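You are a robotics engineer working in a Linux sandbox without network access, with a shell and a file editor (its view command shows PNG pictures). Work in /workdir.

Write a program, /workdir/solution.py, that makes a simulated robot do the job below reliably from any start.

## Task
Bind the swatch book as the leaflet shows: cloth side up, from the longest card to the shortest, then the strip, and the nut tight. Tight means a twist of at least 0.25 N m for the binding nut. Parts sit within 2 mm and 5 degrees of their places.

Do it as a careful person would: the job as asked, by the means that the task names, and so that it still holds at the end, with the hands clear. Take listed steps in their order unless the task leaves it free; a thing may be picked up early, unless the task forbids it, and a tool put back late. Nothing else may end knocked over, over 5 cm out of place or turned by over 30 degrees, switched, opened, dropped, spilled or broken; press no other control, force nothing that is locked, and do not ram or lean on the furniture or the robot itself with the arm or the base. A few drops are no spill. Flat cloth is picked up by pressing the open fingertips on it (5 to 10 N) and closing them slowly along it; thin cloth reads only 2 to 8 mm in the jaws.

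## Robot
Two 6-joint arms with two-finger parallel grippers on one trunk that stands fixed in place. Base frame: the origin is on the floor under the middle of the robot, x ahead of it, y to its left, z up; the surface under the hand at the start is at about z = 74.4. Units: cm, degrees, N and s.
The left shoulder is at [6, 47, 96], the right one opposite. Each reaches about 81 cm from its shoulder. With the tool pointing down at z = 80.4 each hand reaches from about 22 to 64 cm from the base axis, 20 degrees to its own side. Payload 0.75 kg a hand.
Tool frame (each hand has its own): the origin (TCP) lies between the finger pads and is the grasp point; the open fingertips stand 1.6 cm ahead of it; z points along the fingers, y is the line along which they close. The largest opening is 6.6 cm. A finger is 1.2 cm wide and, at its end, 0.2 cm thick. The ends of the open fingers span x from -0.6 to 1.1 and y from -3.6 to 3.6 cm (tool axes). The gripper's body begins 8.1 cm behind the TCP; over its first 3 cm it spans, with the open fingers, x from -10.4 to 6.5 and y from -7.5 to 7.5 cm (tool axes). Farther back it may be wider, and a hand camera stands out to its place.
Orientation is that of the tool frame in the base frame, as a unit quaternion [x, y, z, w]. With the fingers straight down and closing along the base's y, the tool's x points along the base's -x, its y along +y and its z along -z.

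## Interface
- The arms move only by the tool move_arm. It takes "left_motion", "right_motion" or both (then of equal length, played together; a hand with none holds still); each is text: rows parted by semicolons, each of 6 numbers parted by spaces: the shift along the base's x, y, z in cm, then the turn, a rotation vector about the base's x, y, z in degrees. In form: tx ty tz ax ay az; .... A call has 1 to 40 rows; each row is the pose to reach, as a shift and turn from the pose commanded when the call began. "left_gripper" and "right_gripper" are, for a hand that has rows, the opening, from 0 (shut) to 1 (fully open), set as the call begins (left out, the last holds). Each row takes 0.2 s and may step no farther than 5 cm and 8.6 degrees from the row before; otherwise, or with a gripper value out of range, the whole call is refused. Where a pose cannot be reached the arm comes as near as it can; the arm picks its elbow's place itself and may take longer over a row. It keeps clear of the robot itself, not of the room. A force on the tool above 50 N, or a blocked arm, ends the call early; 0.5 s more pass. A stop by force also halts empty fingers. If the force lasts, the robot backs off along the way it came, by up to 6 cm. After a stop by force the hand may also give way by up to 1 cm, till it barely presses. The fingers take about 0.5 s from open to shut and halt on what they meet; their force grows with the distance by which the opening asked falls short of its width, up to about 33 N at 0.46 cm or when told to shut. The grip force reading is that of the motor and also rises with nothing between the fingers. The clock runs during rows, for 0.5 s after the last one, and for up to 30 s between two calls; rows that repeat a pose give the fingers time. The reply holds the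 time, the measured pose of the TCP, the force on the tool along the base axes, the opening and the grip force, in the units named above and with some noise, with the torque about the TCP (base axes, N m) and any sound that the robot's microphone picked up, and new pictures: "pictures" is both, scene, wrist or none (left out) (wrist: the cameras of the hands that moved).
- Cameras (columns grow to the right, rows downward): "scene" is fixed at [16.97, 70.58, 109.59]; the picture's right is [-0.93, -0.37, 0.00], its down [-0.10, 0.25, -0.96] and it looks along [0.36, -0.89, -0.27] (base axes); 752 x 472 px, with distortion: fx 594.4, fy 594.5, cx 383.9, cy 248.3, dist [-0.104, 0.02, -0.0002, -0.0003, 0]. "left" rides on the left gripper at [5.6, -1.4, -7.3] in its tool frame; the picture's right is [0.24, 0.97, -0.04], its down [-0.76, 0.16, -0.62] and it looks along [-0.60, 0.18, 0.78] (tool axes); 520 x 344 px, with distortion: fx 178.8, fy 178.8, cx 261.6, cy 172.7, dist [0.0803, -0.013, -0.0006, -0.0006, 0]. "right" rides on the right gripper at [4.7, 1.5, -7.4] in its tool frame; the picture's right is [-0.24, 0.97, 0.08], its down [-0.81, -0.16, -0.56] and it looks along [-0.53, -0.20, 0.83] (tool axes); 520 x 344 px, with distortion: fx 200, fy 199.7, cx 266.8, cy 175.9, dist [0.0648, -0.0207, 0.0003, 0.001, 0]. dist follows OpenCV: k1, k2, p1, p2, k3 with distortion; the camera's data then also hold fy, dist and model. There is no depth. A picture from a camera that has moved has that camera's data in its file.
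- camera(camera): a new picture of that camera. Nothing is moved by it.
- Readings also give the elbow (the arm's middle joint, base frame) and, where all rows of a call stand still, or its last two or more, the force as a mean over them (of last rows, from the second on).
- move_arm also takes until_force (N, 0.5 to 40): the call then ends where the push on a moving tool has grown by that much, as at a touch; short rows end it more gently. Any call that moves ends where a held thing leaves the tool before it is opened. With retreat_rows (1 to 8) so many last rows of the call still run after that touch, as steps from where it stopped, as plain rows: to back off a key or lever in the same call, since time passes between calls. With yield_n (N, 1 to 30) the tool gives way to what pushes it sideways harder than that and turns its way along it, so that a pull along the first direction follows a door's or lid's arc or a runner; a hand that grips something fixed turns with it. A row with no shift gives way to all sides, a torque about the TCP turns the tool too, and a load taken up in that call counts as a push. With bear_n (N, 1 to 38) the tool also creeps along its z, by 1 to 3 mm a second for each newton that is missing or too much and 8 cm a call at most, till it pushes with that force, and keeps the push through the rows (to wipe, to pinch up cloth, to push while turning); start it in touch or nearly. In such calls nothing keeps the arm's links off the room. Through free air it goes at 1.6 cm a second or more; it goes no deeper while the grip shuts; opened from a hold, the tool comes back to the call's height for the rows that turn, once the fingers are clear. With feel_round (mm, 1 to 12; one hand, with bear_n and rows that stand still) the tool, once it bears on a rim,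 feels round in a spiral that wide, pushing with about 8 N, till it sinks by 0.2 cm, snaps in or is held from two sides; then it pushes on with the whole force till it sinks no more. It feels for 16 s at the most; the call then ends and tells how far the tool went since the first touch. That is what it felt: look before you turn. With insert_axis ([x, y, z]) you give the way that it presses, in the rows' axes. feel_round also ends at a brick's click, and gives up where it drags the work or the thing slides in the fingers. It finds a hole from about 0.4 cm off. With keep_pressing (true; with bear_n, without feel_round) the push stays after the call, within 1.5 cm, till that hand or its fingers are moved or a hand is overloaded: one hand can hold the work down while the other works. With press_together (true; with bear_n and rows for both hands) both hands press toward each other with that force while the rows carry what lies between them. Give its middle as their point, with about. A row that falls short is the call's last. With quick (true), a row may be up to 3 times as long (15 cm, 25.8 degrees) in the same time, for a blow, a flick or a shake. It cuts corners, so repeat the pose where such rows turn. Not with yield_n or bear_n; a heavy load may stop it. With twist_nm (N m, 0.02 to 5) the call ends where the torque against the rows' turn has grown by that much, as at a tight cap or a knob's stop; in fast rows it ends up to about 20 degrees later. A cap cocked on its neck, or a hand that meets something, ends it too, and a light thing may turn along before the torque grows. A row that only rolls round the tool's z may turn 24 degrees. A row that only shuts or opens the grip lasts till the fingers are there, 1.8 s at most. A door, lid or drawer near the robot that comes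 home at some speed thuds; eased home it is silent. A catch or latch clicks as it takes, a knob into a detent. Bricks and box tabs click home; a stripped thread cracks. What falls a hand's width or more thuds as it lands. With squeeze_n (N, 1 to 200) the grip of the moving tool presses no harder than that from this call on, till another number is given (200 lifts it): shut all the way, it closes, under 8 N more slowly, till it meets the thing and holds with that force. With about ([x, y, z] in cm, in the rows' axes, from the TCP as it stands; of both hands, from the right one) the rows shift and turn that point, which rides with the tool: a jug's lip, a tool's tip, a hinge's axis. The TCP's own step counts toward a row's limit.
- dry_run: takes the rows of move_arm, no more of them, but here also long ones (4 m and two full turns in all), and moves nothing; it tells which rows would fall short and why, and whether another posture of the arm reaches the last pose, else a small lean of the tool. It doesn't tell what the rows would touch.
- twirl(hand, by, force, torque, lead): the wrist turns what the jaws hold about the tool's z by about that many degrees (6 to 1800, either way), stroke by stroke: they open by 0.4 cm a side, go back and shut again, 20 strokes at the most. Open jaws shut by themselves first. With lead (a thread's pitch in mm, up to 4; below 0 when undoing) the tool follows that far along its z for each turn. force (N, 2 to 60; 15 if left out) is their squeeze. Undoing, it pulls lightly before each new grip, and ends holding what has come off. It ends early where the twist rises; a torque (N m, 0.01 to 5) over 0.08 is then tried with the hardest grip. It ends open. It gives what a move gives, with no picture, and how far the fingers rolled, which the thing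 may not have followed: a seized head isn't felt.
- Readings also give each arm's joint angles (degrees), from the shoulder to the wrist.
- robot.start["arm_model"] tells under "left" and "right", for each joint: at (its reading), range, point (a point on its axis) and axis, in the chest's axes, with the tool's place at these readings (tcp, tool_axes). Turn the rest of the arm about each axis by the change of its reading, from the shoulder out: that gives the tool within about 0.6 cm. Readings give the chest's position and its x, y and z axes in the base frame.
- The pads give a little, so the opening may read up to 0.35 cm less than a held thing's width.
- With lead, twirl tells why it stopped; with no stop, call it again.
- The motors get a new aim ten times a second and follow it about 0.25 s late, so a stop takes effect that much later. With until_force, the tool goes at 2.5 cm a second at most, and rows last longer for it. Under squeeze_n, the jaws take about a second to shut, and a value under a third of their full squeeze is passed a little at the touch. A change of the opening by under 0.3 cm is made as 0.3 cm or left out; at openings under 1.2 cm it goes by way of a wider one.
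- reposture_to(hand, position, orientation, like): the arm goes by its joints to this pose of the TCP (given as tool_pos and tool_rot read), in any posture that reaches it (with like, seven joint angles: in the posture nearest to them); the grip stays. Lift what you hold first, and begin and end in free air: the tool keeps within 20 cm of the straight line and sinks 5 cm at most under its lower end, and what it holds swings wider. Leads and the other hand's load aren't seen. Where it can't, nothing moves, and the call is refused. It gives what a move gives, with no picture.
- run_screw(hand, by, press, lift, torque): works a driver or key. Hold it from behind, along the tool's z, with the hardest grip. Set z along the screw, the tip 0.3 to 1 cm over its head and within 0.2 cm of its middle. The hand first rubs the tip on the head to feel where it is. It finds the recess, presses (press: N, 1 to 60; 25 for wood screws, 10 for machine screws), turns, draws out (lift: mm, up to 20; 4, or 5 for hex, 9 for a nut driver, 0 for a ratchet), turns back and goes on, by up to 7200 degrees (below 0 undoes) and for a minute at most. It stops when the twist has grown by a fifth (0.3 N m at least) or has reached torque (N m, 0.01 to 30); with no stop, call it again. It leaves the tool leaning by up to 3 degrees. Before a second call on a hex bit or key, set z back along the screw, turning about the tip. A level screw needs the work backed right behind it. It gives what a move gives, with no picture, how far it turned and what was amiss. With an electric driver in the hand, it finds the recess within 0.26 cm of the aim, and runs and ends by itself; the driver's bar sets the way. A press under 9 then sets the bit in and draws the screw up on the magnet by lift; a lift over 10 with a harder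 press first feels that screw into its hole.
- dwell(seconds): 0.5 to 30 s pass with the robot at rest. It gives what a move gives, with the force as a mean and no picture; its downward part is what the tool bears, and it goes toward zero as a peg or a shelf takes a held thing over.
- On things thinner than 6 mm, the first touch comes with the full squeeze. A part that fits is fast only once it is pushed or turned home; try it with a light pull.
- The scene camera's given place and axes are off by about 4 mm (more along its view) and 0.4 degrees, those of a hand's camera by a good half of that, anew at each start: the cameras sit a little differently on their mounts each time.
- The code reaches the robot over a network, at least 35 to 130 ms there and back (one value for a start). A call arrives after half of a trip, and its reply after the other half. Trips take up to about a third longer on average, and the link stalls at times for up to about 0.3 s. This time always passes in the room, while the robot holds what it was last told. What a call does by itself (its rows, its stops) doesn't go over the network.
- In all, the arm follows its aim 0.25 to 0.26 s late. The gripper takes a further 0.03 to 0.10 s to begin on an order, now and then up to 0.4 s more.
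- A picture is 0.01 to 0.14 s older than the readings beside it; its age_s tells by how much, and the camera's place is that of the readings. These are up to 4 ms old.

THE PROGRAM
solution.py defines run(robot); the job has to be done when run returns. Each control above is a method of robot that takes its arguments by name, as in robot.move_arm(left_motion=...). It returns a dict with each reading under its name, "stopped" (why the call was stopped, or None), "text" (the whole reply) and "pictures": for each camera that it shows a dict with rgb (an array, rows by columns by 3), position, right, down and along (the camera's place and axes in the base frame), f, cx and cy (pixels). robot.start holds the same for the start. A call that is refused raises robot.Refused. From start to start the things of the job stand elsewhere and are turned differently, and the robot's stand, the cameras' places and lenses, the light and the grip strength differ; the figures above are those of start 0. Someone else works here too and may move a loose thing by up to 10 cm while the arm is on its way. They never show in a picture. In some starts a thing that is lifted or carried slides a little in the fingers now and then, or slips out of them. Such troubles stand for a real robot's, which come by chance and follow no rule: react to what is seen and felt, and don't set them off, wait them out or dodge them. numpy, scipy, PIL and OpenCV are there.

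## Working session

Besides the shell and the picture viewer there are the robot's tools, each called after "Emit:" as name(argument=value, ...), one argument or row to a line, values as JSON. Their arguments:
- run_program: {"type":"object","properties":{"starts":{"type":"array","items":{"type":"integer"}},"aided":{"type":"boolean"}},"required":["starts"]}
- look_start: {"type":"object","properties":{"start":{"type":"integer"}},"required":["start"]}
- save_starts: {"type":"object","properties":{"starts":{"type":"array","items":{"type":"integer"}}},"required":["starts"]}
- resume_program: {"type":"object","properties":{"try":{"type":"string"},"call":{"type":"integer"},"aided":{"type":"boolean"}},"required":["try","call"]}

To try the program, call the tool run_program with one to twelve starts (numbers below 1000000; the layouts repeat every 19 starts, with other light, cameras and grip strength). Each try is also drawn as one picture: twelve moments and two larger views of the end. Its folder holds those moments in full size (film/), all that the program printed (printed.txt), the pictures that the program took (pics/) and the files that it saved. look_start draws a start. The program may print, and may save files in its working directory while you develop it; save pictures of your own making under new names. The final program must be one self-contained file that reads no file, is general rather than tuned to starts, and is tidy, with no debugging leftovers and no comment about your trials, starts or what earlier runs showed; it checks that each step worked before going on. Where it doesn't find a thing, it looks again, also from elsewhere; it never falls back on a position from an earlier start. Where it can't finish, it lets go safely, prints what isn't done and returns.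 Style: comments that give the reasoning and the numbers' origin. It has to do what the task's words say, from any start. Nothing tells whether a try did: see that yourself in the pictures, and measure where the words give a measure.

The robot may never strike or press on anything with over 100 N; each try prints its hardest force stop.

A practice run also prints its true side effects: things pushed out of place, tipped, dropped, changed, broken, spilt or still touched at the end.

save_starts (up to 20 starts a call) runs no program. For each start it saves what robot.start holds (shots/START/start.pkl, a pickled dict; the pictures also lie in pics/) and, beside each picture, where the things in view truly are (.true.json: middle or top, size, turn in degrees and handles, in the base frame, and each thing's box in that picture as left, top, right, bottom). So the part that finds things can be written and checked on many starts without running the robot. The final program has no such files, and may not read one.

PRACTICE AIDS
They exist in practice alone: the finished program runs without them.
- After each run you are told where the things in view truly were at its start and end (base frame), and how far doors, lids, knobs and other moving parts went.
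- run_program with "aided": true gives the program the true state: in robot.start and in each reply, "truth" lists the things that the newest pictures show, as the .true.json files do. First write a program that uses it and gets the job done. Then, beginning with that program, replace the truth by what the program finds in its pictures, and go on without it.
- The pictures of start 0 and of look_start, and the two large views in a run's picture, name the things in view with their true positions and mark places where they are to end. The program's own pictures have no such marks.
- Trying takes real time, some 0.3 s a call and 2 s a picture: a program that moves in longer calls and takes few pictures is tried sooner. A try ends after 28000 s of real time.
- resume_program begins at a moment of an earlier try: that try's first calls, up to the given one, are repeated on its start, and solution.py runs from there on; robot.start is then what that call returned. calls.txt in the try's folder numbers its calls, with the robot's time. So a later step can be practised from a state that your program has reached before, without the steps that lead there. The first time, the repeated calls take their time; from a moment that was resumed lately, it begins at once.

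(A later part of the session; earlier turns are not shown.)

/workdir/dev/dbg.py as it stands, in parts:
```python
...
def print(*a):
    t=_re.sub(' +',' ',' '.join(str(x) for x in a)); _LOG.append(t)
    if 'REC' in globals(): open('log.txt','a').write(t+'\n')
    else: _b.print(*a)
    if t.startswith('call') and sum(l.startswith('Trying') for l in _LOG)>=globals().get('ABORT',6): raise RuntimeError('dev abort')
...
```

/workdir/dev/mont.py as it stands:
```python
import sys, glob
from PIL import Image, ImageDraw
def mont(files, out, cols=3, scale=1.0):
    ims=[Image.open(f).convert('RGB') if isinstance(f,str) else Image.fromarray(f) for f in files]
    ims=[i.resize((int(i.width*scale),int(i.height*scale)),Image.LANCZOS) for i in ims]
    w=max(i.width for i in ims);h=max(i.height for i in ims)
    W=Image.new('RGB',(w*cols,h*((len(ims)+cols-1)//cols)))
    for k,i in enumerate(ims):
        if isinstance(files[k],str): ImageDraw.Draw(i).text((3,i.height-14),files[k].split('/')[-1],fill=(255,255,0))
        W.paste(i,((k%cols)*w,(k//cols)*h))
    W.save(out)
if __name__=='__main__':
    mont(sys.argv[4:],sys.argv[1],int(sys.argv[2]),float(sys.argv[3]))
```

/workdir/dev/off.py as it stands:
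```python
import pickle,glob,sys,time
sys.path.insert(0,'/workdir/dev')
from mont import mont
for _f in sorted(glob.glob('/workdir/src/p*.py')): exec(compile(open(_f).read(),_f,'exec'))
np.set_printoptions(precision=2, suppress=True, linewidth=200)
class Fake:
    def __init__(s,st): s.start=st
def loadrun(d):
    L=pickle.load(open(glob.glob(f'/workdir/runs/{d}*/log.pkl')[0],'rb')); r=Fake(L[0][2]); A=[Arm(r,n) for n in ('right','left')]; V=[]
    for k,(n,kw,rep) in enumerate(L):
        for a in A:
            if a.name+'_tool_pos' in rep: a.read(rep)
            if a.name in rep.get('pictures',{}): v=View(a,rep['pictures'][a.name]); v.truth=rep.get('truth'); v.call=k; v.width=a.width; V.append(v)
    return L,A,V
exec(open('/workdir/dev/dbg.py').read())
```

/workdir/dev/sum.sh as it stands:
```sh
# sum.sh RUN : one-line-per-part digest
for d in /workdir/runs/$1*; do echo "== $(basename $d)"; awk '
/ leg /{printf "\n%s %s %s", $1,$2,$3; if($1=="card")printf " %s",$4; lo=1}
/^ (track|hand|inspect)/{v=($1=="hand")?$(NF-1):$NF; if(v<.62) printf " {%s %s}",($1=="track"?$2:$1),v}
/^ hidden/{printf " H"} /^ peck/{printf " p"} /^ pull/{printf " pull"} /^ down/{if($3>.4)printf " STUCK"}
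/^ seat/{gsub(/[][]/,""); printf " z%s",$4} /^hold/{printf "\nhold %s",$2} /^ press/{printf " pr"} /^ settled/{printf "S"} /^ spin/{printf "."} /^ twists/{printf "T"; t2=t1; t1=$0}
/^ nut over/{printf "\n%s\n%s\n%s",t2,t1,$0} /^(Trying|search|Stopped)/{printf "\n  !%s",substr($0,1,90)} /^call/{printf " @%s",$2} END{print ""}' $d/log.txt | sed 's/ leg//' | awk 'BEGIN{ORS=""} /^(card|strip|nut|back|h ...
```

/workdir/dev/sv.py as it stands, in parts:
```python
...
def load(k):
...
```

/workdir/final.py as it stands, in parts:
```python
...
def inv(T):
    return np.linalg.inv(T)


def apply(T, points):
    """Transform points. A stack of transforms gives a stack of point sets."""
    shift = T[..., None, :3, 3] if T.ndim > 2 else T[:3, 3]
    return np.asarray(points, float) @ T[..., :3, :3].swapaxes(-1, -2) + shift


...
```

```bash
cd /workdir; sh dev/sum.sh 047 | cut -c1-900; echo; grep -n -B30 -A12 "Trying" runs/047_start93/log.txt | cut -c1-170
```

```text
== 047_start78
 | back 1.3 | card 1 0.0 p z0.16 | card 2 0.6 p z0.17 | card 3 0.0 p z0.18 | card 4 0.0 p z0.09 | card 5 5.2 p z0.06 | card 6 0.0 p p p p z0.08 | strip 3.1 p z0.22 | nut 6.9 | nut 0.0 p pull p pull z0.39 | hold 0.4 pr pr pr pr prS...........S.......S..STSTT
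 twists [0.38 0.32 0.37 0.43] 2.27 angle before 33
 twists [0.41 0.41] 2.32 angle before 52
 nut over strip -0.17
== 047_start89
 | card 1 0.1 p p p z0.03 | card 2 0.0 p z0.06 | card 3 0.2 {hand 0.61} {hand 0.60} p {hand 0.60} p p z0.02 | card 4 0.2 p p p z0.09 | card 5 1.8 {hand 0.59} {hand 0.60} p {hand 0.60} p {hand 0.61} p p z0.07 | card 6 0.2 {hand 0.61} {hand 0.61} p z0.02 | strip 1.2 p p p z0.17 | nut 0.0 p pull z0.45 | hold 0.6 pr pr pr pr pr pr {back 0.56}S.S.S........S.....S...STTT
 twists [0.2 0.25 0.26 0.39 0.36 0.38] 2.18 angle before 149
 twists [0.35 0.35 0.37 0.45] 2.18 angle before 178
 nut over strip -0.34
== 047_start92
 | back 0.1 | card 1 0.0 p z0.13 | card 2 0.0 p z0.02 | card 3 0.0 {hand 0.57} {hand 0.61} p p z0.12 | card 4 0.3 p p z0.08 | card 5 0.1 p p p p z-0.05 | card 6 0.0 p z0.1 | strip 0.0 p p p z0.05 | nut 0.0 {hand 0.61} p p pull p p {hand 0.61} pull p {hand 0.44} pull {hand 0.60} p p {hand 0.40} pull {hand 0.46} p p {hand 0.47} pull {hand 0.51} p {hand 0.47} pull {hand 0.53} p {hand 0.45} pull {hand 0.47} p {hand 0.44} pull
  !Trying again: the nut did not go onto the post @455 {hand 0.55} {nut 0.49} {nut 0.58} {nut 0.52} {hand 0.48} {hand 0.56} | nut 0.0 p p pull z0.48 | hold 0.3 pr pr pr prS.......S.........S... {back 0.61}STS..STTTTT {back 0.61}TTTTST
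 twists brisk 2.23 angle before 83
 twists brisk 2.23 angle before 84
 nut over strip -0.13
== 047_start93
 | back 3.8 | card 1 1.8 p p p z0.02 | card 2 0.0 p p STUCK z0.09 | card 3 0.3 p z-0. | card 4 0.0 p p p z-0.09 | card 5 3.6 p p p p p z0.01 | card 6 0.0 p p p z0.01 | strip 0.0 p p z0.13 | nut 0.0 {nut 0.28}
  !Trying again: the nut is not where it was @373
  !search nut [ 62.11 -25.18 75.7 0. 0. -0. ] 0.87 | nut 4.4 | nut 0.0 p pull z0.56 | hold 0.3 pr pr pr prS......S..S........STSTST
 twists [0.26 0.33 0.43] 2.51 angle before 4
 twists [0.33 0.27 0.33 0.46] 2.51 angle before 13
 nut over strip -0.04

162- hand [ 0.04 0.02 0.11 -0.71 -3.97 0.33] 0.90 5.91
163- track back [ 0.01 -0.06 -0.01 -0.05] 0.73
164- true [ 0.12 -0.12 3.27] seen [ 0.12 -0.07 3.4 ] book [ 0.23 -0.2 0.09]
165- down -1.74 -0.15
166- inspect 0.88
167- true [-0.08 -0.11 1.97] seen [-0.05 -0.06 1.92] book [ 0.22 -0.16 0.11]
168- seat [-0.05 -0.06 0.01 0.55 -0.52 -0.52]
169-strip leg 0.0 right [-0.3 0. 0.85 -0. 0. 0. ] False call 331
170- track strip [ 0.05 0. 0.01 -0.73] 0.93
171- track strip [ 0. -0.01 0.01 -0.28] 0.90
172- track strip [0.01 0.02 0.01 0.2 ] 0.94
173- err [-0.09 -0.03 0.05] [-10.2, -8.1, 3.2] lack 0.00
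174- hand [-0.04 -0.01 -0.01 -0.19 -0.42 -0.24] 0.85 5.91
175- hand [ 0.02 -0. 0.02 -0.2 0.28 0.16] 0.88 5.91
176- track back [-0.06 -0.08 -0.01 -0.16] 0.90
177- hand [ 0.01 0. 0.02 -0.21 0.01 0.13] 0.90 5.91
178- track back [ 0.05 -0.03 -0.02 -0.06] 0.85
179- peck [-0.04 0.02 -0.42] [-6.6, -12.1, 2.6]
180- peck [ 0. 0.06 -0.81] [0.3, 1.1, 3.1]
181- hand [-0.01 -0. 0. -0.07 0.8 -0.06] 0.86 5.91
182- track back [-0.04 0.04 -0.01 0.04] 0.80
183- true [0.02 0. 4.15] seen [0.04 0.01 4.08] book [ 0.25 -0.08 0.09]
184- down -1.37 0.09
185- down -1.91 0.17
186- inspect 0.80
187- true [-0.08 0.03 2.85] seen [0.02 0.02 2.9 ] book [ 0.25 -0.07 0.08]
188- seat [ 0.02 0.02 0.13 -0.04 2.89 -0.11]
189-nut leg 0.0 right [-0.15 0. 0.47 -0. 0. 0. ] False call 365
190- track nut [ 0.16 0.08 -0. -0. ] 0.75
191- track nut [0.61 2.06 0.07 9.8 ] 0.28
192:Trying again: the nut is not where it was
193- truth [('swatch book', [41.9, 3.4, 76.2], 104.0, 0), ('green satin', [41.5, 3.3, 74.6], 104.0, 0), ('cream cotto', [40.5, 3.2, 74.9], 106.0, 0), ('red satin s', [39.
194-call 373
195-search nut [ 62.11 -25.18 75.7 0. 0. -0. ] 0.87
196-nut leg 4.4 right [ -0.35 0. 0.52 -0. -10. -0. ] [ 59. -30. 75.54 0. 0. 60. ] call 431
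197- track nut [ 0.11 0.04 -0. -0. ] 0.77
198- track nut [-0. -0.04 0. -0. ] 0.79
199- track nut [-0.01 0.03 0.01 2.01] 0.84
200- err [ 0.03 -0.05 -0.04] [2.6, 1.6, 3.6] lack 0.00
201- hand [-0.09 0.16 -0.16 0.2 0.43 0.03] 0.63 2.53
202- hand [-0.07 0.06 -0.17 0.2 0.11 0.04] 0.70 2.53
203-nut leg 0.0 right [-0.15 0. 0.47 -0. 0. 0. ] False call 463
204- track nut [ 0.26 -0.31 0.06 -14.57] 0.87
```

```bash
cd /workdir && grep -n -B110 -A12 "Trying" runs/047_start92/log.txt | cut -c1-150; sed -n 288,332p src/p7.py
```

```text
129- track back [-0.04 0.01 0.01 0.83] 0.84
130- peck [-0.02 -0.01 -0.54] [-3.3, 4.7, 2.5]
131- hand [-0.01 0. 0.01 -0.15 -0.74 -0.04] 0.79 5.22
132- track back [-0.02 0.03 0.01 0.01] 0.82
133- true [-0.04 -0.01 3.36] seen [-0.01 -0.03 3.34] book [-0.38 -0.11 0.11]
134- down -1.36 -0.06
135- inspect 0.84
136- true [-0.08 0.08 1.86] seen [-0.03 -0.03 1.8 ] book [-0.4 -0.13 0.14]
137- seat [-0.03 -0.03 0.1 0.88 -0.52 -0.14]
138-strip leg 0.0 right [-0.3 0. 0.95 -0. 0. 0. ] False call 290
139- track strip [ 0.05 -0.01 0. -0.09] 0.91
140- track strip [-0.02 -0.05 0. -0.24] 0.94
141- track strip [ 0.02 0.02 -0. 0.09] 0.90
142- err [-0.1 0.04 0.16] [-8.8, -7.6, 3.1] lack 0.00
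143- hand [-0. -0.03 -0.01 -0.07 -0.21 0.1 ] 0.83 5.22
144- hand [ 0.01 -0.01 0.02 -0.12 2.31 -0.12] 0.81 5.22
145- track back [-0.03 -0.12 -0.01 -0.04] 0.95
146- hand [ 0.01 0. -0.02 -0.02 -1.14 0.24] 0.93 5.22
147- track back [ 0.04 0.01 -0.02 -0.1 ] 0.85
148- peck [-0.06 0.14 -0.08] [-4.0, -11.0, 7.5]
149- hand [-0.01 -0. 0. -0.05 -0.1 0.05] 0.90 5.22
150- track back [-0.01 0.01 -0.01 -0.01] 0.81
151- true [-0.04 0.2 4.39] seen [-0.06 0.13 4.25] book [-0.36 -0.04 0.09]
152- hand [ 0.02 -0.01 0.03 -0.09 0.67 -0. ] 0.95 5.22
153- track back [-0.02 -0.05 -0.01 -0.02] 0.83
154- peck [ 0.01 -0.07 -0.38] [1.3, 2.6, 3.8]
155- peck [ 0.01 0.04 -0.84] [0.9, 2.3, 2.8]
156- hand [-0.01 0.01 -0.02 -0.07 0.15 -0.04] 0.87 5.22
157- track back [ 0.02 0.02 -0.01 0. ] 0.82
158- true [-0.09 0.07 3.59] seen [-0.03 0. 3.48] book [-0.35 -0.02 0.09]
159- down -1.60 -0.04
160- inspect 0.91
161- true [-0.09 0.07 2.59] seen [ 0.02 -0.03 2.5 ] book [-0.32 -0.05 0.1 ]
162- seat [ 0.02 -0.03 0.05 0.33 2.91 0.19]
163-nut leg 0.0 right [-0.15 0. 0.54 -0. 0. 0. ] False call 333
164- track nut [ 0.02 -0. -0. -0. ] 0.78
165- track nut [-0.08 -0.02 -0. 0. ] 0.77
166- track nut [-0.03 0. -0. 0. ] 0.64
167- err [-0. 0.05 0.12] [-1.2, -1.8, 3.1] lack 0.00
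168- hand [ 0.16 -0.04 0.25 -0.3 0.31 -0. ] 0.64 2.29
169- hand [ 0.19 -0.02 0.36 -0.29 0.31 -0. ] 0.67 2.26
170- track back [-0.02 -0.04 -0. -0.02] 0.89
171- hand [ 0.22 -0.1 0.4 0.13 0.19 -0. ] 0.61 2.26
172- track back [ 0.03 0.01 0. -0.01] 0.90
173- peck [-0.33 -0.07 -0.4 ] [0.7, -4.5, 5.3]
174- peck [-0.32 -0.08 -0.41] [1.1, -1.8, 10.0]
175- hand [-0.41 0.03 -0.1 -0.06 0.29 0.01] 0.69 2.23
176- track back [ 0.57 0.07 -0.03 0.22] 0.84
177- true [-1.35 -0.13 3.87] seen [-1.3 -0.12 4.43] book [-0.32 0.14 0.07]
178- pull 0.78 [ 0.3 -0.25 0.07 0.41 0.86 -0.78] [0.84 0.92]
179- true [-1.78 0.22 4.67] seen [-1.3 -0.12 4.43] book [-0.16 -0.27 0.07]
180- hand [ 0.06 -0.01 0.09 0. 0. 0. ] 0.69 2.23
181- track back [ 0.3 -0.23 -0. -0.58] 0.87
182- peck [-0.1 -0. -0.4] [-0.3, -2.9, 5.8]
183- peck [-0.08 -0.12 -0.4 ] [2.9, 6.0, 10.1]
184- hand [-0.03 -0.01 -0.02 0. -0. 0. ] 0.61 2.23
185- track back [ 1.16 -0.3 -0.05 -0.87] 0.85
186- true [-1.34 0.29 3.87] seen [-1.27 0.14 4.51] book [-0.35 0.07 0.05]
187- pull 1.14 [ 0.17 -0.16 0.17 0.09 0.6 -0.42] [0.87 0.88]
188- true [-1.88 0.27 4.97] seen [-1.27 0.14 4.51] book [-0.25 -0.13 0.05]
189- hand [ 0.27 -0.07 0.46 0.21 -0.06 0. ] 0.73 2.23
190- track back [ 0.17 -0.13 -0. -0.11] 0.86
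191- peck [-0.14 -0.25 0.18] [0.0, -2.7, 10.6]
192- hand [-0.72 0.33 -0.75 0.17 0.11 0.01] 0.44 2.2
193- track back [ 0.41 -0.01 -0.01 -0.2 ] 0.88
194- true [-0.99 0. 4.27] seen [-1.3 0.12 4.33] book [-0.32 0.04 0.1 ]
195- pull 0.84 [ 0.02 -0.01 0.04 -0.05 1.27 -0.15] [0.96 0.83]
196- true [-1.22 0.01 5.07] seen [-1.3 0.12 4.33] book [-0.32 0.04 0.1 ]
197- hand [ 0.05 0.07 0.15 -0. 0. -0. ] 0.60 2.2
198- track back [ 0. -0.01 0. 0.02] 0.82
199- peck [-0.04 -0.17 -0.2 ] [-5.1, -12.0, 6.0]
200- peck [-0.04 -0.42 -0.18] [-2.6, -8.6, 7.0]
201- hand [ 0.05 -0.02 0.09 0. 0. 0. ] 0.40 2.2
202- track back [ 0.85 -0.43 0.02 -1.38] 0.90
203- true [-0.6 -0.15 4.57] seen [-0.83 -0.02 4.8 ] book [-0.32 -0.03 0.12]
204- pull 1.24 [ 0.13 -0.55 0.05 -1.09 1.11 -2.25] [0.96 0.77]
205- true [-0.73 0.11 5.67] seen [-0.83 -0.02 4.8 ] book [-0.43 -0.54 0.12]
206- hand [ 0.13 0.18 0. -0.29 0.06 -0.01] 0.46 2.2
207- track back [ 0.12 -0.5 -0.03 -1.86] 0.87
208- peck [-0.2 -0.08 -0.48] [4.3, 11.8, 7.3]
209- peck [-0.15 -0.18 -0.49] [4.1, 7.7, 9.1]
210- hand [ 0.15 -0.17 0.48 0.02 -0.03 -0. ] 0.47 2.2
211- track back [ 0.95 -0.3 -0.01 -0.76] 0.90
212- true [-0.99 -0.25 4.17] seen [-0.94 -0.07 4.88] book [-0.32 0.06 0.09]
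213- pull 0.99 [ 0.03 -0.1 0.04 -0.05 0.15 -0.33] [0.94 0.82]
214- true [-1.44 -0.17 5.17] seen [-0.94 -0.07 4.88] book [-0.38 -0.14 0.09]
215- hand [-0.05 -0.08 -0.06 0. -0. 0. ] 0.51 2.2
216- track back [ 0.05 -0.05 -0.01 -0.17] 0.87
217- peck [-0.03 -0.16 0.23] [-3.3, -10.3, 10.0]
218- hand [-0.18 -0.06 -0.23 0.07 0.46 -0.01] 0.47 2.2
219- track back [ 0.63 -0.07 -0.01 -0.09] 0.92
220- true [-0.72 -0.23 4.57] seen [-0.83 -0.18 4.9 ] book [-0.32 -0.01 0.09]
221- pull 1.18 [ 0.21 -0.37 -0.01 -0.06 0.27 -1.34] [0.97 0.95]
222- true [-1. 0.18 5.47] seen [-0.83 -0.18 4.9 ] book [-0.28 -0.42 0.09]
223- hand [-0.41 0.15 -0.65 -0.2 0.05 -0. ] 0.53 2.2
224- track back [ 0.21 -0.34 -0. -1.2 ] 0.89
225- peck [ 0.05 -0. -0.03] [-3.9, -16.1, 8.2]
226- hand [ 0.92 0.07 -0.19 0.13 -0.34 0. ] 0.45 2.2
227- track back [ 0.03 -0.02 -0.01 -0.07] 0.89
228- true [ 0.59 -0.18 5.37] seen [0.94 0.09 4.7 ] book [-0.32 0.02 0.09]
229- pull 1.16 [-0.06 0.09 0.07 -0.03 0.08 0.21] [0.87 0.86]
230- true [ 0.75 -0.66 6.27] seen [0.94 0.09 4.7 ] book [-0.32 0.12 0.09]
231- hand [-0.33 -0.09 1.08 0.11 0.38 -0.02] 0.47 2.2
232- track back [-0.07 0.14 0.01 0.27] 0.90
233- peck [ 0.11 -0.53 0.5 ] [2.5, 6.9, 10.0]
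234- hand [-0.72 -0.22 0.58 -0.13 0.2 0.01] 0.44 2.2
235- track back [ 0.04 -0. -0.01 0. ] 0.88
236- true [ 0.22 -0.74 5.07] seen [-0.66 -0.74 6. ] book [-0.36 -0.02 0.09]
237- pull 1.07 [-0.04 -0.11 -0.16 -0.51 -2.13 -0.54] [0.96 0.97]
238- true [-0.23 -0.76 6.07] seen [-0.66 -0.74 6. ] book [-0.36 -0.02 0.09]
239:Trying again: the nut did not go onto the post
240- truth [('swatch book', [30.0, 5.6, 75.8], 60.0, 0), ('green satin', [29.8, 5.8, 74.5], 60.0, 0), ('cream cotto', [29.0, 6.2, 74.7], 60.0, 0), ('r
241-call 455
242- hand [ 0.35 0.01 -1.04 -0.52 0.18 -0.04] 0.55 1.97
243-righting 29.2 left 8 1 1.11 [ 46. 29. 75.58 0. 0. 150. ]
244- track nut [ 0.04 0.05 -0. 0. ] 0.49
245- track nut [-0.07 0.04 0. 0.06] 0.58
246- track nut [-0.03 0.03 0. 0.08] 0.52
247- err [ 0.01 0.12 -0.11] [-4.2, 5.8, 3.8] lack 0.00
248- hand [-0.05 0.01 0.13 -0. -0. 0. ] 0.48 2.2
249- hand [-0.24 0.06 -0.27 0.23 0.07 -0.13] 0.56 2.2
250-righting 15.8 left 0 6 0.11 [52. 33. 75.24 0. 0. 90. ]
251- track nut [-0. 0.05 0.04 -0. ] 0.77
        self.arm.roll(SHORT)
        arm, back, low = self.arm, self.back, self.arm.tool
        arm.move(at(z=1.2) @ low, step=.3, learn=False)
        view, rise = arm.look(), arm.tool[2, 3] - low[2, 3]
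        view.hide(nut.corners(view.tool @ nut.held), 4)
        lifted = at(*(arm.tool - low)[:3, 3]) @ back.T @ pitch(rise / back.tail)
        fits = [refit(back, T, [view], [.2, .2, .2, .004, .02, .02]) for T in (back.T, lifted)]
        T = max(fits, key=lambda f: f[1])[0]
        print('  pull %.2f' % rise, six(inv(back.T) @ T), np.array([f[1] for f in fits])); compare(self, nut)  #DBG
        if T[2, 3] - back.T[2, 3] < rise / 2:
            return False
        arm.move(at(z=-rise) @ arm.tool, step=.3, learn=False)
        return True

    def lower(self, part, seat):
        """Slide a part down the post and over the side pins, till the fingertips nearly meet the stack."""
        arm = self.arm
        overhang = max(part.thick, -fingertips(inv(part.held), arm.width)[:, 2].min())
        end = self.back.stack + overhang + .2 - seat[2, 3]
        start = self.above(part, seat)
        for z in np.linspace(start, end, int(max(start - end, 0) / .9) + 2)[1:]:
            for _ in range(4):
                arm.move(self.over_post(part, seat, z), step=.4, learn=False)
                print('  down %.2f %.2f' % (z, self.above(part, seat) - z))  #DBG
                depth = self.above(part, seat)
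                if depth < min(z + .4, -.7):
                    break
                # It has come down on the side pins: ease off and line it up again.
                arm.move(self.over_post(part, seat, min(depth + .3, -.5)), learn=False)
                self.sight(part)
            if depth > -.7:  # the pins begin at -1.2, so it is not on the post but only on its tip
                self.rise(arm)
                raise Failed('the %s does not slide down the post' % part.name)

    def on_post(self, part):
        return part is not self.back and norm((part.T - self.back.T)[:2, 3]) < .6

    def seated(self, part):
        """Whether a part is on the post and lies square on the layer under it. The nut is still to be run down."""
        off = inv(self.back.T @ at(z=self.back.stack + part.thick)) @ part.T
        turn, tilt = yaw_of(off), tilt_of(off)
        if part.kind == 'strip':
            # It fits either way round, and being narrow its tilt is measured only to some degrees.
            turn, tilt = wrap(2 * turn) / 2, tilt / 2
        print('  seat', six(off))  #DBG
```

```bash
cd /workdir && cat dev/m.py; ls runs/047_start92 | head -80; cat dev/dbg.py; sed -n 240,330p runs/047_start92/log.txt | cut -c1-400
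```

```text
import sys,glob,cv2
from mont import mont
d=glob.glob(f'/workdir/runs/{sys.argv[1]}*')[0]; N=sys.argv[2:]
ims=[cv2.imread(f'{d}/d{int(n):03d}.jpg')[...,::-1] for n in N]
k=1 if len(N)==1 else .75 if len(N)<=4 else .5
mont([cv2.resize(i,None,fx=k,fy=k,interpolation=cv2.INTER_AREA) for i in ims],'/workdir/v/a.png',1 if k==1 else 2 if k==.75 else 3)
calls.txt
d001.jpg
d002.jpg
d003.jpg
d004.jpg
d005.jpg
d006.jpg
d007.jpg
d008.jpg
d009.jpg
d010.jpg
d011.jpg
d012.jpg
d013.jpg
d014.jpg
d015.jpg
d016.jpg
d017.jpg
d018.jpg
d019.jpg
d020.jpg
d021.jpg
d022.jpg
d023.jpg
d024.jpg
d025.jpg
d026.jpg
d027.jpg
d028.jpg
d029.jpg
d030.jpg
d031.jpg
d032.jpg
d033.jpg
d034.jpg
d035.jpg
d036.jpg
d037.jpg
d038.jpg
d039.jpg
d040.jpg
d041.jpg
d042.jpg
d043.jpg
d044.jpg
d045.jpg
d046.jpg
d047.jpg
d048.jpg
d049.jpg
d050.jpg
d051.jpg
d052.jpg
d053.jpg
d054.jpg
d055.jpg
d056.jpg
d057.jpg
d058.jpg
d059.jpg
d060.jpg
d061.jpg
d062.jpg
d063.jpg
d064.jpg
film
film.png
log.pkl
log.txt
pics
printed.txt
solution.py
np.set_printoptions(precision=2, suppress=True, linewidth=200)
_N=[0]
def snap(tag,view,parts=(),S=2):
    im=cv2.resize(view.rgb,None,fx=S,fy=S,interpolation=cv2.INTER_CUBIC)
    for p in parts:
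        X=apply(p.T,p.edges(apply(inv(p.T),view.eye))[:,:3]); uv=view.project(X)
        for u,ok in zip(((uv+.5)*S).astype(int),view.sees(X)):
            if 0<=u[0]<im.shape[1] and 0<=u[1]<im.shape[0]: im[u[1],u[0]]=(0,255,0) if ok else (255,0,255)
    _N[0]+=1; cv2.putText(im,'%d %s'%(_N[0],tag),(5,im.shape[0]-10),0,.9,(255,255,0),2); cv2.imwrite('d%03d.jpg'%_N[0],im[...,::-1],[1,93])
def six(T): return np.r_[T[:3,3],rotvec(T)/DEG]
def truth_parts(T):
    out={}; LEN=dict(green=16.5,cream=14.5,red=12.5,grey=10.5,purple=8.5,black=6.5)
    s=[t['size'][1]/18.4 for t in T if t['name']=='swatch book back'][0]
    for t in T:
        k=t['name'].split()[0]; c=t['centre']; M=at(*c,(t['yaw']+90)*DEG)
        if t['name']=='swatch book back': out['back']=Part('back',s,M@at(s*7.3,0,-1.7*s),18.4)
        elif k in LEN and 'swatch' in t['name']: out[k]=Part('card',s,M@at(s*(LEN[k]/2-1.3),0,.15),LEN[k])
        elif t['name']=='binding strip': out['strip']=Part('strip',s,M@at(0,0,.4*s),2.6)
        elif t['name']=='binding nut': out['nut']=Part('nut',s,M@at(0,0,.7*s),2.5)
    return out
def tell(robot,*names):
    for n,kw,r in robot.log[::-1]:
        if r.get('truth'):
            print('   truth',[(t['name'][:11],t['centre'],t['yaw'],t['tilt']) for t in r['truth'] if any(k in t['name'] for k in names)]); return

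import builtins as _b, re as _re
_LOG=[]
def print(*a):
    t=_re.sub(' +',' ',' '.join(str(x) for x in a)); _LOG.append(t)
    if 'REC' in globals(): open('log.txt','a').write(t+'\n')
    else: _b.print(*a)
    if t.startswith('call') and sum(l.startswith('Trying') for l in _LOG)>=globals().get('ABORT',6): raise RuntimeError('dev abort')
def nut_angle(robot):
    for n,kw,r in robot.log[::-1]:
        T={t['name']:t for t in r.get('truth',[])} if r['pictures'] else {}
        if 'binding nut' in T and 'swatch book back' in T: return 'angle before %d'%((T['swatch book back']['yaw']-T['binding nut']['yaw'])%360)
def verdict(rec):
    T={}
    for n,kw,r in rec.log:
        for t in r.get('truth',[]): T[t['name']]=t
    o=''
    if T:
        P=truth_parts(list(T.values())); b=P.pop('back'); h=0
        for k in ('green','cream','red','grey','purple','black','strip','nut'):
            h+=P[k].thick; d=(inv(b.T)@P[k].T)[:3,3]-[0,0,h]
            if norm(d)>.25: o+=' %s OFF %s'%(k,d.round(1) if norm(d)<3 else '')
    _b.print('VERDICT',o or 'ok',[l[14:60] for l in _LOG if l.startswith('Trying')][:5],[l[:110] for l in _LOG if l.startswith(('Stopped','The swatch'))])

def compare(job,part):
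    T={t['name']:t for n,kw,r in job.robot.log for t in r.get('truth',[])}
    if not T: return
    P={p.name:p for p in truth_parts(list(T.values())).values()}
    print('   true',(inv(P['back'].T)@P[part.name].T)[:3,3],'seen',(inv(job.back.T)@part.T)[:3,3],'book',(job.back.T-P['back'].T)[:3,3])
 truth [('swatch book', [30.0, 5.6, 75.8], 60.0, 0), ('green satin', [29.8, 5.8, 74.5], 60.0, 0), ('cream cotto', [29.0, 6.2, 74.7], 60.0, 0), ('red satin s', [28.1, 6.7, 75.0], 60.0, 0), ('grey wool s', [27.3, 7.2, 75.3], 60.0, 0), ('purple lini', [26.5, 7.6, 75.6], 60.0, 0), ('black crepe', [25.7, 8.1, 75.9], 60.0, 0), ('binding str', [24.1, 9.0, 76.4], -120.0, 0), ('binding nut', [24.8, 9.4, 78
call 455
 hand [ 0.35 0.01 -1.04 -0.52 0.18 -0.04] 0.55 1.97
righting 29.2 left 8 1 1.11 [ 46. 29. 75.58 0. 0. 150. ]
 track nut [ 0.04 0.05 -0. 0. ] 0.49
 track nut [-0.07 0.04 0. 0.06] 0.58
 track nut [-0.03 0.03 0. 0.08] 0.52
 err [ 0.01 0.12 -0.11] [-4.2, 5.8, 3.8] lack 0.00
 hand [-0.05 0.01 0.13 -0. -0. 0. ] 0.48 2.2
 hand [-0.24 0.06 -0.27 0.23 0.07 -0.13] 0.56 2.2
righting 15.8 left 0 6 0.11 [52. 33. 75.24 0. 0. 90. ]
 track nut [-0. 0.05 0.04 -0. ] 0.77
 track nut [-0. -0.02 0.01 0. ] 0.91
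 track nut [-0.01 0.01 -0.03 0. ] 0.89
 err [-0.04 0.02 -0.1 ] [-7.9, 3.0, 4.6] lack 0.00
 hand [-0.15 0.01 0.06 0. -0.01 0. ] 0.86 2.23
 hand [-0.53 -0. 0.13 -0.06 -0.22 -0.04] 0.80 2.23
nut leg 0.0 left [-0.15 0. 0.54 -0. 0. 0. ] False call 667
 track nut [-0.01 0.01 -0. 0. ] 0.82
 track nut [-0. 0.04 -0. 0. ] 0.76
 track nut [-0.01 -0.02 -0. 0. ] 0.68
 err [ 0.06 0.02 -0.03] [-6.9, 2.9, 2.3] lack 0.00
 hand [ 0.01 -0.1 0.02 -0. 0. -0. ] 0.74 2.23
 hand [-0.01 -0.04 -0.02 -0.07 0.09 0.02] 0.75 2.23
 track back [ 0.09 0.06 0.02 -0.18] 0.83
 hand [ 0.03 -0. 0.04 0. 0. -0. ] 0.70 2.23
 track back [-0.01 0.03 0.01 -0.19] 0.71
 peck [ 0.05 -0.07 -0.4 ] [0.5, -1.3, 6.0]
 peck [-0.09 0.2 -0.41] [-4.1, 8.7, 10.1]
 hand [ 0.05 0.01 0.1 0. 0. -0. ] 0.72 2.23
 track back [-0.26 0.15 -0. 0.28] 0.71
 true [-0.04 0.04 4.57] seen [0.11 0.01 4.61] book [-0.34 -0.17 0.1 ]
 pull 1.16 [ 0.14 0.11 1.37 0.05 -1.07 0.27] [0.43 0.81]
 true [ 0.01 -0.05 4.57] seen [0.11 0.01 4.61] book [-0.34 -0.07 -1. ]
 inspect 0.77
 true [0.09 0. 4.57] seen [-0.05 -0.03 4.25] book [-0.41 -0.1 0.2 ]
 seat [-0.05 -0.03 0.48 0.55 0.33 0.35]
hold 0.3 [-14.77 0.98 1.48 -4.32 -32.81 -14.58]
 track back [-0.05 -0.11 -0. -0.07] 0.97
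 press -0.4 [0.24 0.23 0.61] [-8.6, -10.4, 6.7]
 press -0.7 [0.27 0.31 0.88] [-3.5, -4.7, 10.0]
 press -0.9999999999999999 [0.31 0.38 1.18] [-5.3, -6.8, 13.0]
 press -1.2999999999999998 [0.33 0.48 1.46] [-0.8, -3.4, 14.2]
 rolls [-165. -45.] [-20. -21. -22. -21. 5. 5. 6. 4. 4. 4. -16. -22. -20. -21. -22. -21. 5. 5. 6. 7. 6. 6. -14.] 0.08
 track back [ 0.19 -0.02 0.02 1.15] 0.74
 holder [-13.89 0.38 0.46]
 off [ 0.06 -0.11 -2.34] [ 23.82 9.05 150.63]
 settled [-0.15 -0.03 0.01]
 true [-0.01 0.06 4.57] seen [0. 0. 4.48] book [-0.4 -0.1 0.12]
 spin [0.] 0.08 2.23
 track back [ 0.1 -0.29 0.01 -1.05] 0.76
 holder [-14.01 0.41 0.47]
 off [ 0.18 -0.16 -0.06] [ 23.87 9.35 149.57]
 spin [0.03] 0.11 2.2
 track back [ 0. -0.04 -0. -0.84] 0.69
 holder [-14.02 0.25 0.49]
 off [ 0.18 -0.05 -0.11] [ 23.89 9.39 148.74]
 spin [0.] 0.13 2.2
 track back [-0.03 0.04 0.01 0.12] 0.63
 holder [-13.98 0.25 0.48]
 off [ 0.18 -0.05 -0.12] [ 23.9 9.34 148.86]
 spin [-0.04] 0.10 2.2
 track back [-0.01 0.04 0.01 0.09] 0.64
 holder [-13.97 0.23 0.48]
 off [ 0.23 -0.07 -0.15] [ 23.89 9.3 148.94]
 spin [-0.01] 0.08 2.2
 track back [ 0.02 0.03 -0. 0.08] 0.64
 holder [-13.99 0.22 0.48]
 off [ 0.18 -0.02 -0.2 ] [ 23.86 9.28 149.03]
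 spin [0.01] 0.09 2.2
 track back [ 0.03 0.02 -0.01 -0.01] 0.62
 holder [-14.01 0.19 0.49]
 off [ 0.13 -0.05 -0.24] [ 23.83 9.28 149.02]
 spin [0.] 0.09 2.2
 track back [ 0.02 0. -0. 0. ] 0.65
 holder [-14.03 0.19 0.49]
 off [ 0.21 -0.06 -0.28] [ 23.81 9.29 149.02]
 settled [-0.13 0.03 -0. ]
 true [0.04 0.09 4.27] seen [-0. 0. 4.25] book [-0.47 -0.07 0.1 ]
 spin [-0.03] 0.09 2.2
 track back [ 0.18 -0.28 0. -0.79] 0.68
 holder [-14.21 0.28 0.48]
 off [ 0.27 -0.06 -0.05] [ 23.8 9.62 148.23]
 spin [0.04] 0.09 2.2
 track back [-0.05 0.07 0. 0.36] 0.73
 holder [-14.16 0.29 0.48]
 off [ 0.19 -0.05 -0.05] [ 23.81 9.53 148.6 ]
 spin [-0.03] 0.09 2.2
 track back [-0.01 0.06 0. 0.18] 0.75
 holder [-14.15 0.28 0.48]
 off [ 0.04 -0.04 -0.06] [ 23.78 9.47 148.78]
```

```bash
cd /workdir/dev && python3 m.py 047_start92 38 39 40 41 42 43 44 45 46; tail -42 ../runs/047_start92/log.txt | grep -v -e holder -e "track back" -e "^ off" | cut -c1-160
```

```text
 twists [0.31 0.24 0.22 0.21 0.29 0.3 ] 2.2 angle before 51
 twists [0.37 0.37 0.37 0.38 0.35 0.37] 2.26 angle before 58
 twists [0.2 0.15 0.13 0.27 0.37 0.33] 2.26 angle before 78
 twists [0.19 0.17 0.12 0.29 0.36 0.34] 2.23 angle before 79
 twists [0.22 0.21 0.12 0.28 0.4 0.39] 2.23 angle before 80
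 twists brisk 2.23 angle before 80
 twists brisk 2.23 angle before 83
 twists brisk 2.23 angle before 83
 settled [ 0.03 -0.03 0.06]
 true [ 0. -0.05 3.87] seen [0. 0. 3.8] book [-0.34 -0.09 0.1 ]
 twists brisk 2.23 angle before 84
 inspect 0.78
 true [0. 0.07 3.87] seen [-0.03 0. 3.64] book [-0.39 -0.08 0.19]
 nut over strip -0.13
The swatch book is bound.
```

View /workdir/v/a.png

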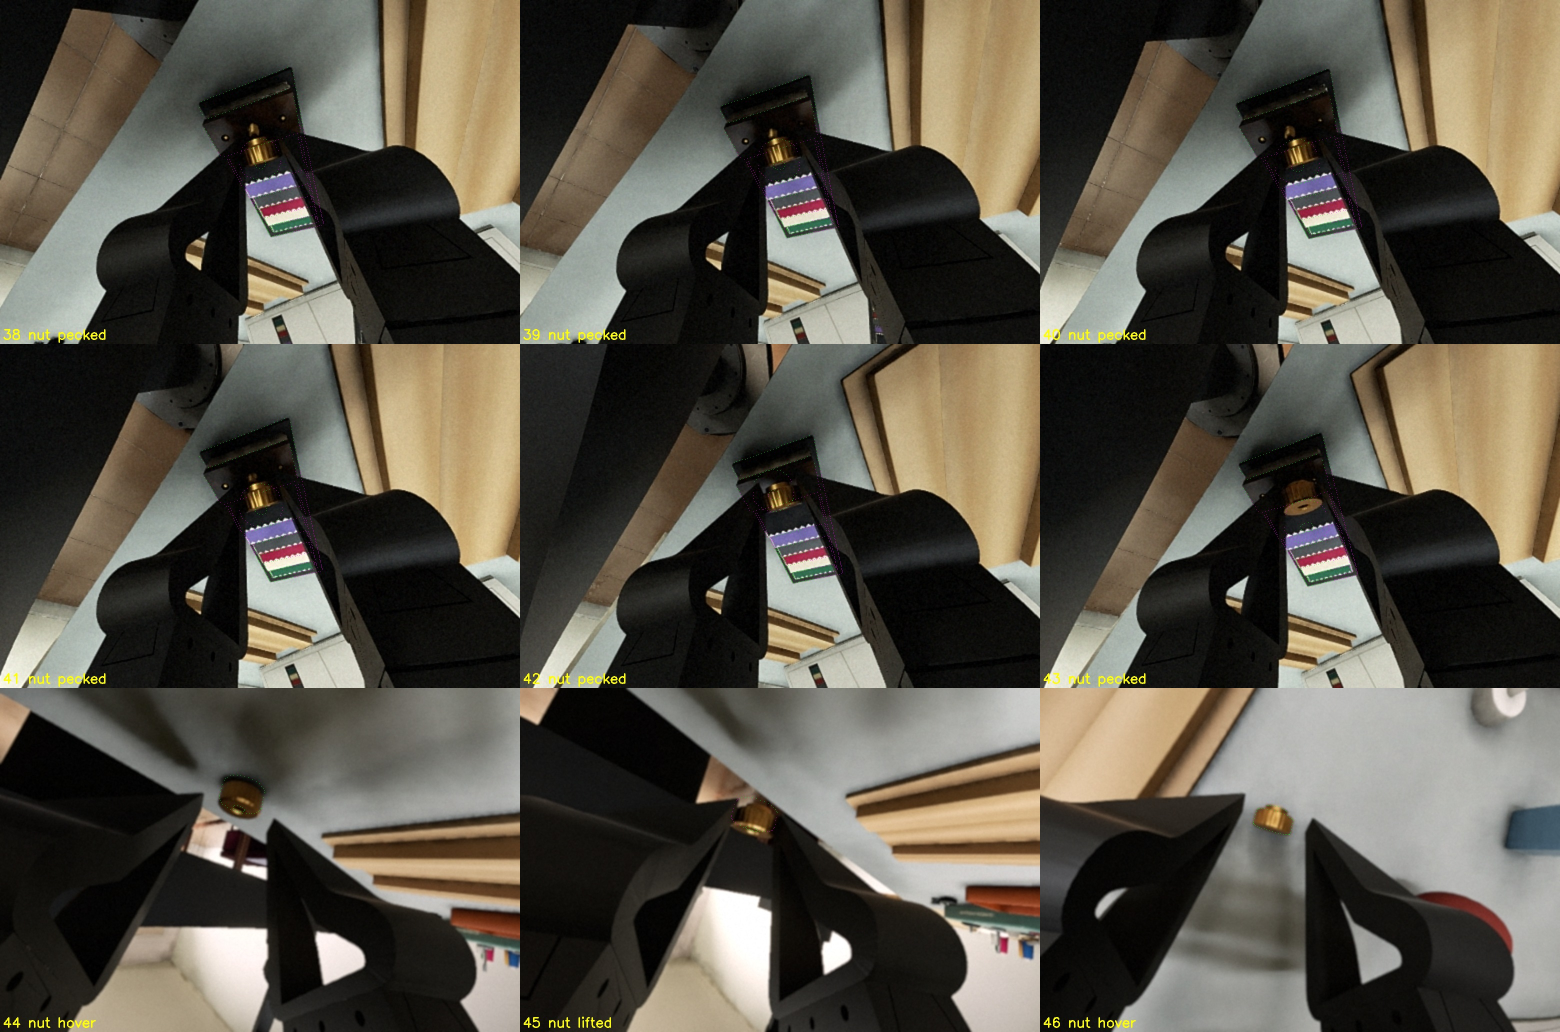

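```bash
cd /workdir/dev && cat rp.py; cat > a70.py <<'E'
import pickle,numpy as np,sys
from scipy.spatial.transform import Rotation as R
np.set_printoptions(precision=2,suppress=True,linewidth=200)
L=pickle.load(open('/workdir/runs/047_start92/log.pkl','rb'))
for i in range(333,372):
    n,kw,r=L[i]
    T={t['name']:t for t in r.get('truth',[])}
    s=''
    if r['pictures'] and 'binding nut' in T:
        t=T['binding nut']; s=str(R.from_quat(r['right_tool_rot']).inv().apply(np.array(t['centre'])-r['right_tool_pos']))+' tilt %s'%t['tilt']
    print(i,n,np.array(r['right_tool_pos']),r['right_gripper_width'],s)
E
python3 a70.py; python3 m.py 047_start92 35 36 37 38
```

```text
# replay a logged run's set_up -> job (cached), views with calibration
from off import *
import os
class Replay:
    Refused=KeyError
    def __init__(s,L): s.L=L; s.k=0; s.start=L[0][2]; s.log=[]
    def __getattr__(s,n):
        if n.startswith('__'): raise AttributeError(n)
        def f(**kw):
            s.k+=1; assert s.L[s.k][0]==n,(s.k,n,s.L[s.k][0]); return s.L[s.k][2]
        return f
def replay(d):
    L=pickle.load(open(glob.glob(f'/workdir/runs/{d}*/log.pkl')[0],'rb')); f=f'/workdir/v/job_{d}.pkl'
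    job=Job(Replay(L))
    if not os.path.exists(f):
        job.set_up(); pickle.dump(([(a.errors,a.balance) for a in job.arms],job.back.__dict__,{k:p.__dict__ for k,p in job.loose.items()},job.table.__dict__),open(f,'wb'))
    E,b,lo,tb=pickle.load(open(f,'rb'))
    def mk(d): p=Part('back',1,None); p.__dict__.update(d); return p
    for a,e in zip(job.arms,E): a.errors,a.balance=e
    job.back=mk(b); job.loose={k:mk(v) for k,v in lo.items()}; job.table=Table.__new__(Table); job.table.__dict__.update(tb)
    def views(lo=0,hi=10**9):
        T={}
        for k,(n,kw,rep) in enumerate(L[:hi]):
            for t in rep.get('truth',[]): T[t['name']]=t
            if k<lo: continue
            for a in job.arms:
                if a.name+'_tool_pos' in rep: a.read(rep)
                if a.name in rep.get('pictures',{}):
                    v=View(a,rep['pictures'][a.name]); v.call=k; v.width=a.width; v.raw=dict(T)
                    v.truth={p.name:p for p in truth_parts(list(T.values())).values()} if T else None
                    yield v
    return job,views
def draw(v,parts,tag='',S=1.5):
    im=cv2.resize(v.rgb,None,fx=S,fy=S,interpolation=cv2.INTER_CUBIC)
    for p in parts:
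        E=p.edges(apply(inv(p.T),v.eye)); E=E[v.sees(apply(p.T,E[:,:3]))]; X,_,miss,w=find_edges(v,p.T,E,2)
        for u,ok in zip(((v.project(X)+.5)*S).astype(int),w*(abs(miss)<1)): cv2.circle(im,tuple(map(int,u)),1,(int(255*(1-ok)),int(255*ok),0),-1)
    cv2.putText(im,str(tag),(5,im.shape[0]-10),0,.7,(255,255,0),2); return im
def bind(job,n=8):
    back=job.back
    for n in ORDER[:n]:
        p=job.loose[n]; p.height=p.thick+((POST_HEIGHT-CATCH)*back.scale if n=='nut' else back.stack); back.layers.append(p)
333 move_arm [31.61 -4.25 83.65] 3.71 
334 move_arm [36.47 -9.58 83.67] 3.71 
335 move_arm [ 40.36 -14.99  83.62] 3.71 
336 move_arm [ 43.05 -20.62  83.58] 3.71 
337 move_arm [ 44.64 -26.5   83.49] 3.71 
338 move_arm [ 44.62 -26.67  81.76] 3.71 
339 move_arm [ 44.64 -26.67  81.74] 3.71 [-0.08  0.19  7.24] tilt 0
340 move_arm [ 44.63 -26.64  78.78] 3.71 
341 move_arm [ 44.63 -26.64  78.77] 3.71 [0.   0.2  4.27] tilt 0
342 move_arm [ 44.54 -26.72  77.12] 3.71 
343 move_arm [ 44.55 -26.72  77.07] 3.71 [0.09 0.09 2.57] tilt 0
344 move_arm [ 44.49 -26.63  76.16] 3.71 
345 move_arm [ 44.5  -26.7   75.61] 3.71 
346 move_arm [ 44.51 -26.63  75.55] 2.29 
347 move_arm [ 44.51 -26.66  80.49] 2.29 
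348 move_arm [ 44.51 -26.66  80.5 ] 2.29 [0.17 0.14 1.1 ] tilt 0
349 move_arm [ 44.45 -26.66  83.28] 2.29 
350 move_arm [ 44.33 -20.51  83.26] 2.29 
351 move_arm [ 42.95 -13.99  83.39] 2.29 
352 move_arm [40.35 -7.93 83.48] 2.29 
353 move_arm [36.7  -2.2  83.51] 2.29 
354 move_arm [31.67  3.01 83.33] 2.26 
355 move_arm [31.71  3.13 81.75] 2.26 
356 move_arm [31.71  3.12 81.66] 2.26 [-0.14 -0.31  0.85] tilt 1
357 move_arm [30.01  3.79 79.91] 2.26 
358 move_arm [29.95  3.78 79.82] 2.26 [-0.09 -0.29  0.81] tilt 1
359 move_arm [28.42  4.33 79.24] 2.26 
360 move_arm [28.54  4.63 79.24] 2.26 
361 move_arm [28.75  4.69 78.98] 2.26 
362 move_arm [28.7   4.43 78.94] 2.23 
363 move_arm [28.75  4.44 78.9 ] 2.23 
364 move_arm [28.72  4.38 77.99] 2.23 
365 move_arm [28.72  4.4  77.98] 2.23 
366 move_arm [28.72  4.41 77.98] 2.23 [-0.08 -0.21  0.57] tilt 30
367 move_arm [28.86  4.38 77.98] 2.23 
368 move_arm [28.74  4.27 78.74] 2.23 
369 move_arm [28.74  4.28 78.76] 2.23 [-0.19 -0.05  0.56] tilt 30
370 move_arm [28.7   4.13 78.92] 2.23 
371 move_arm [29.2   3.98 79.07] 2.23 
```

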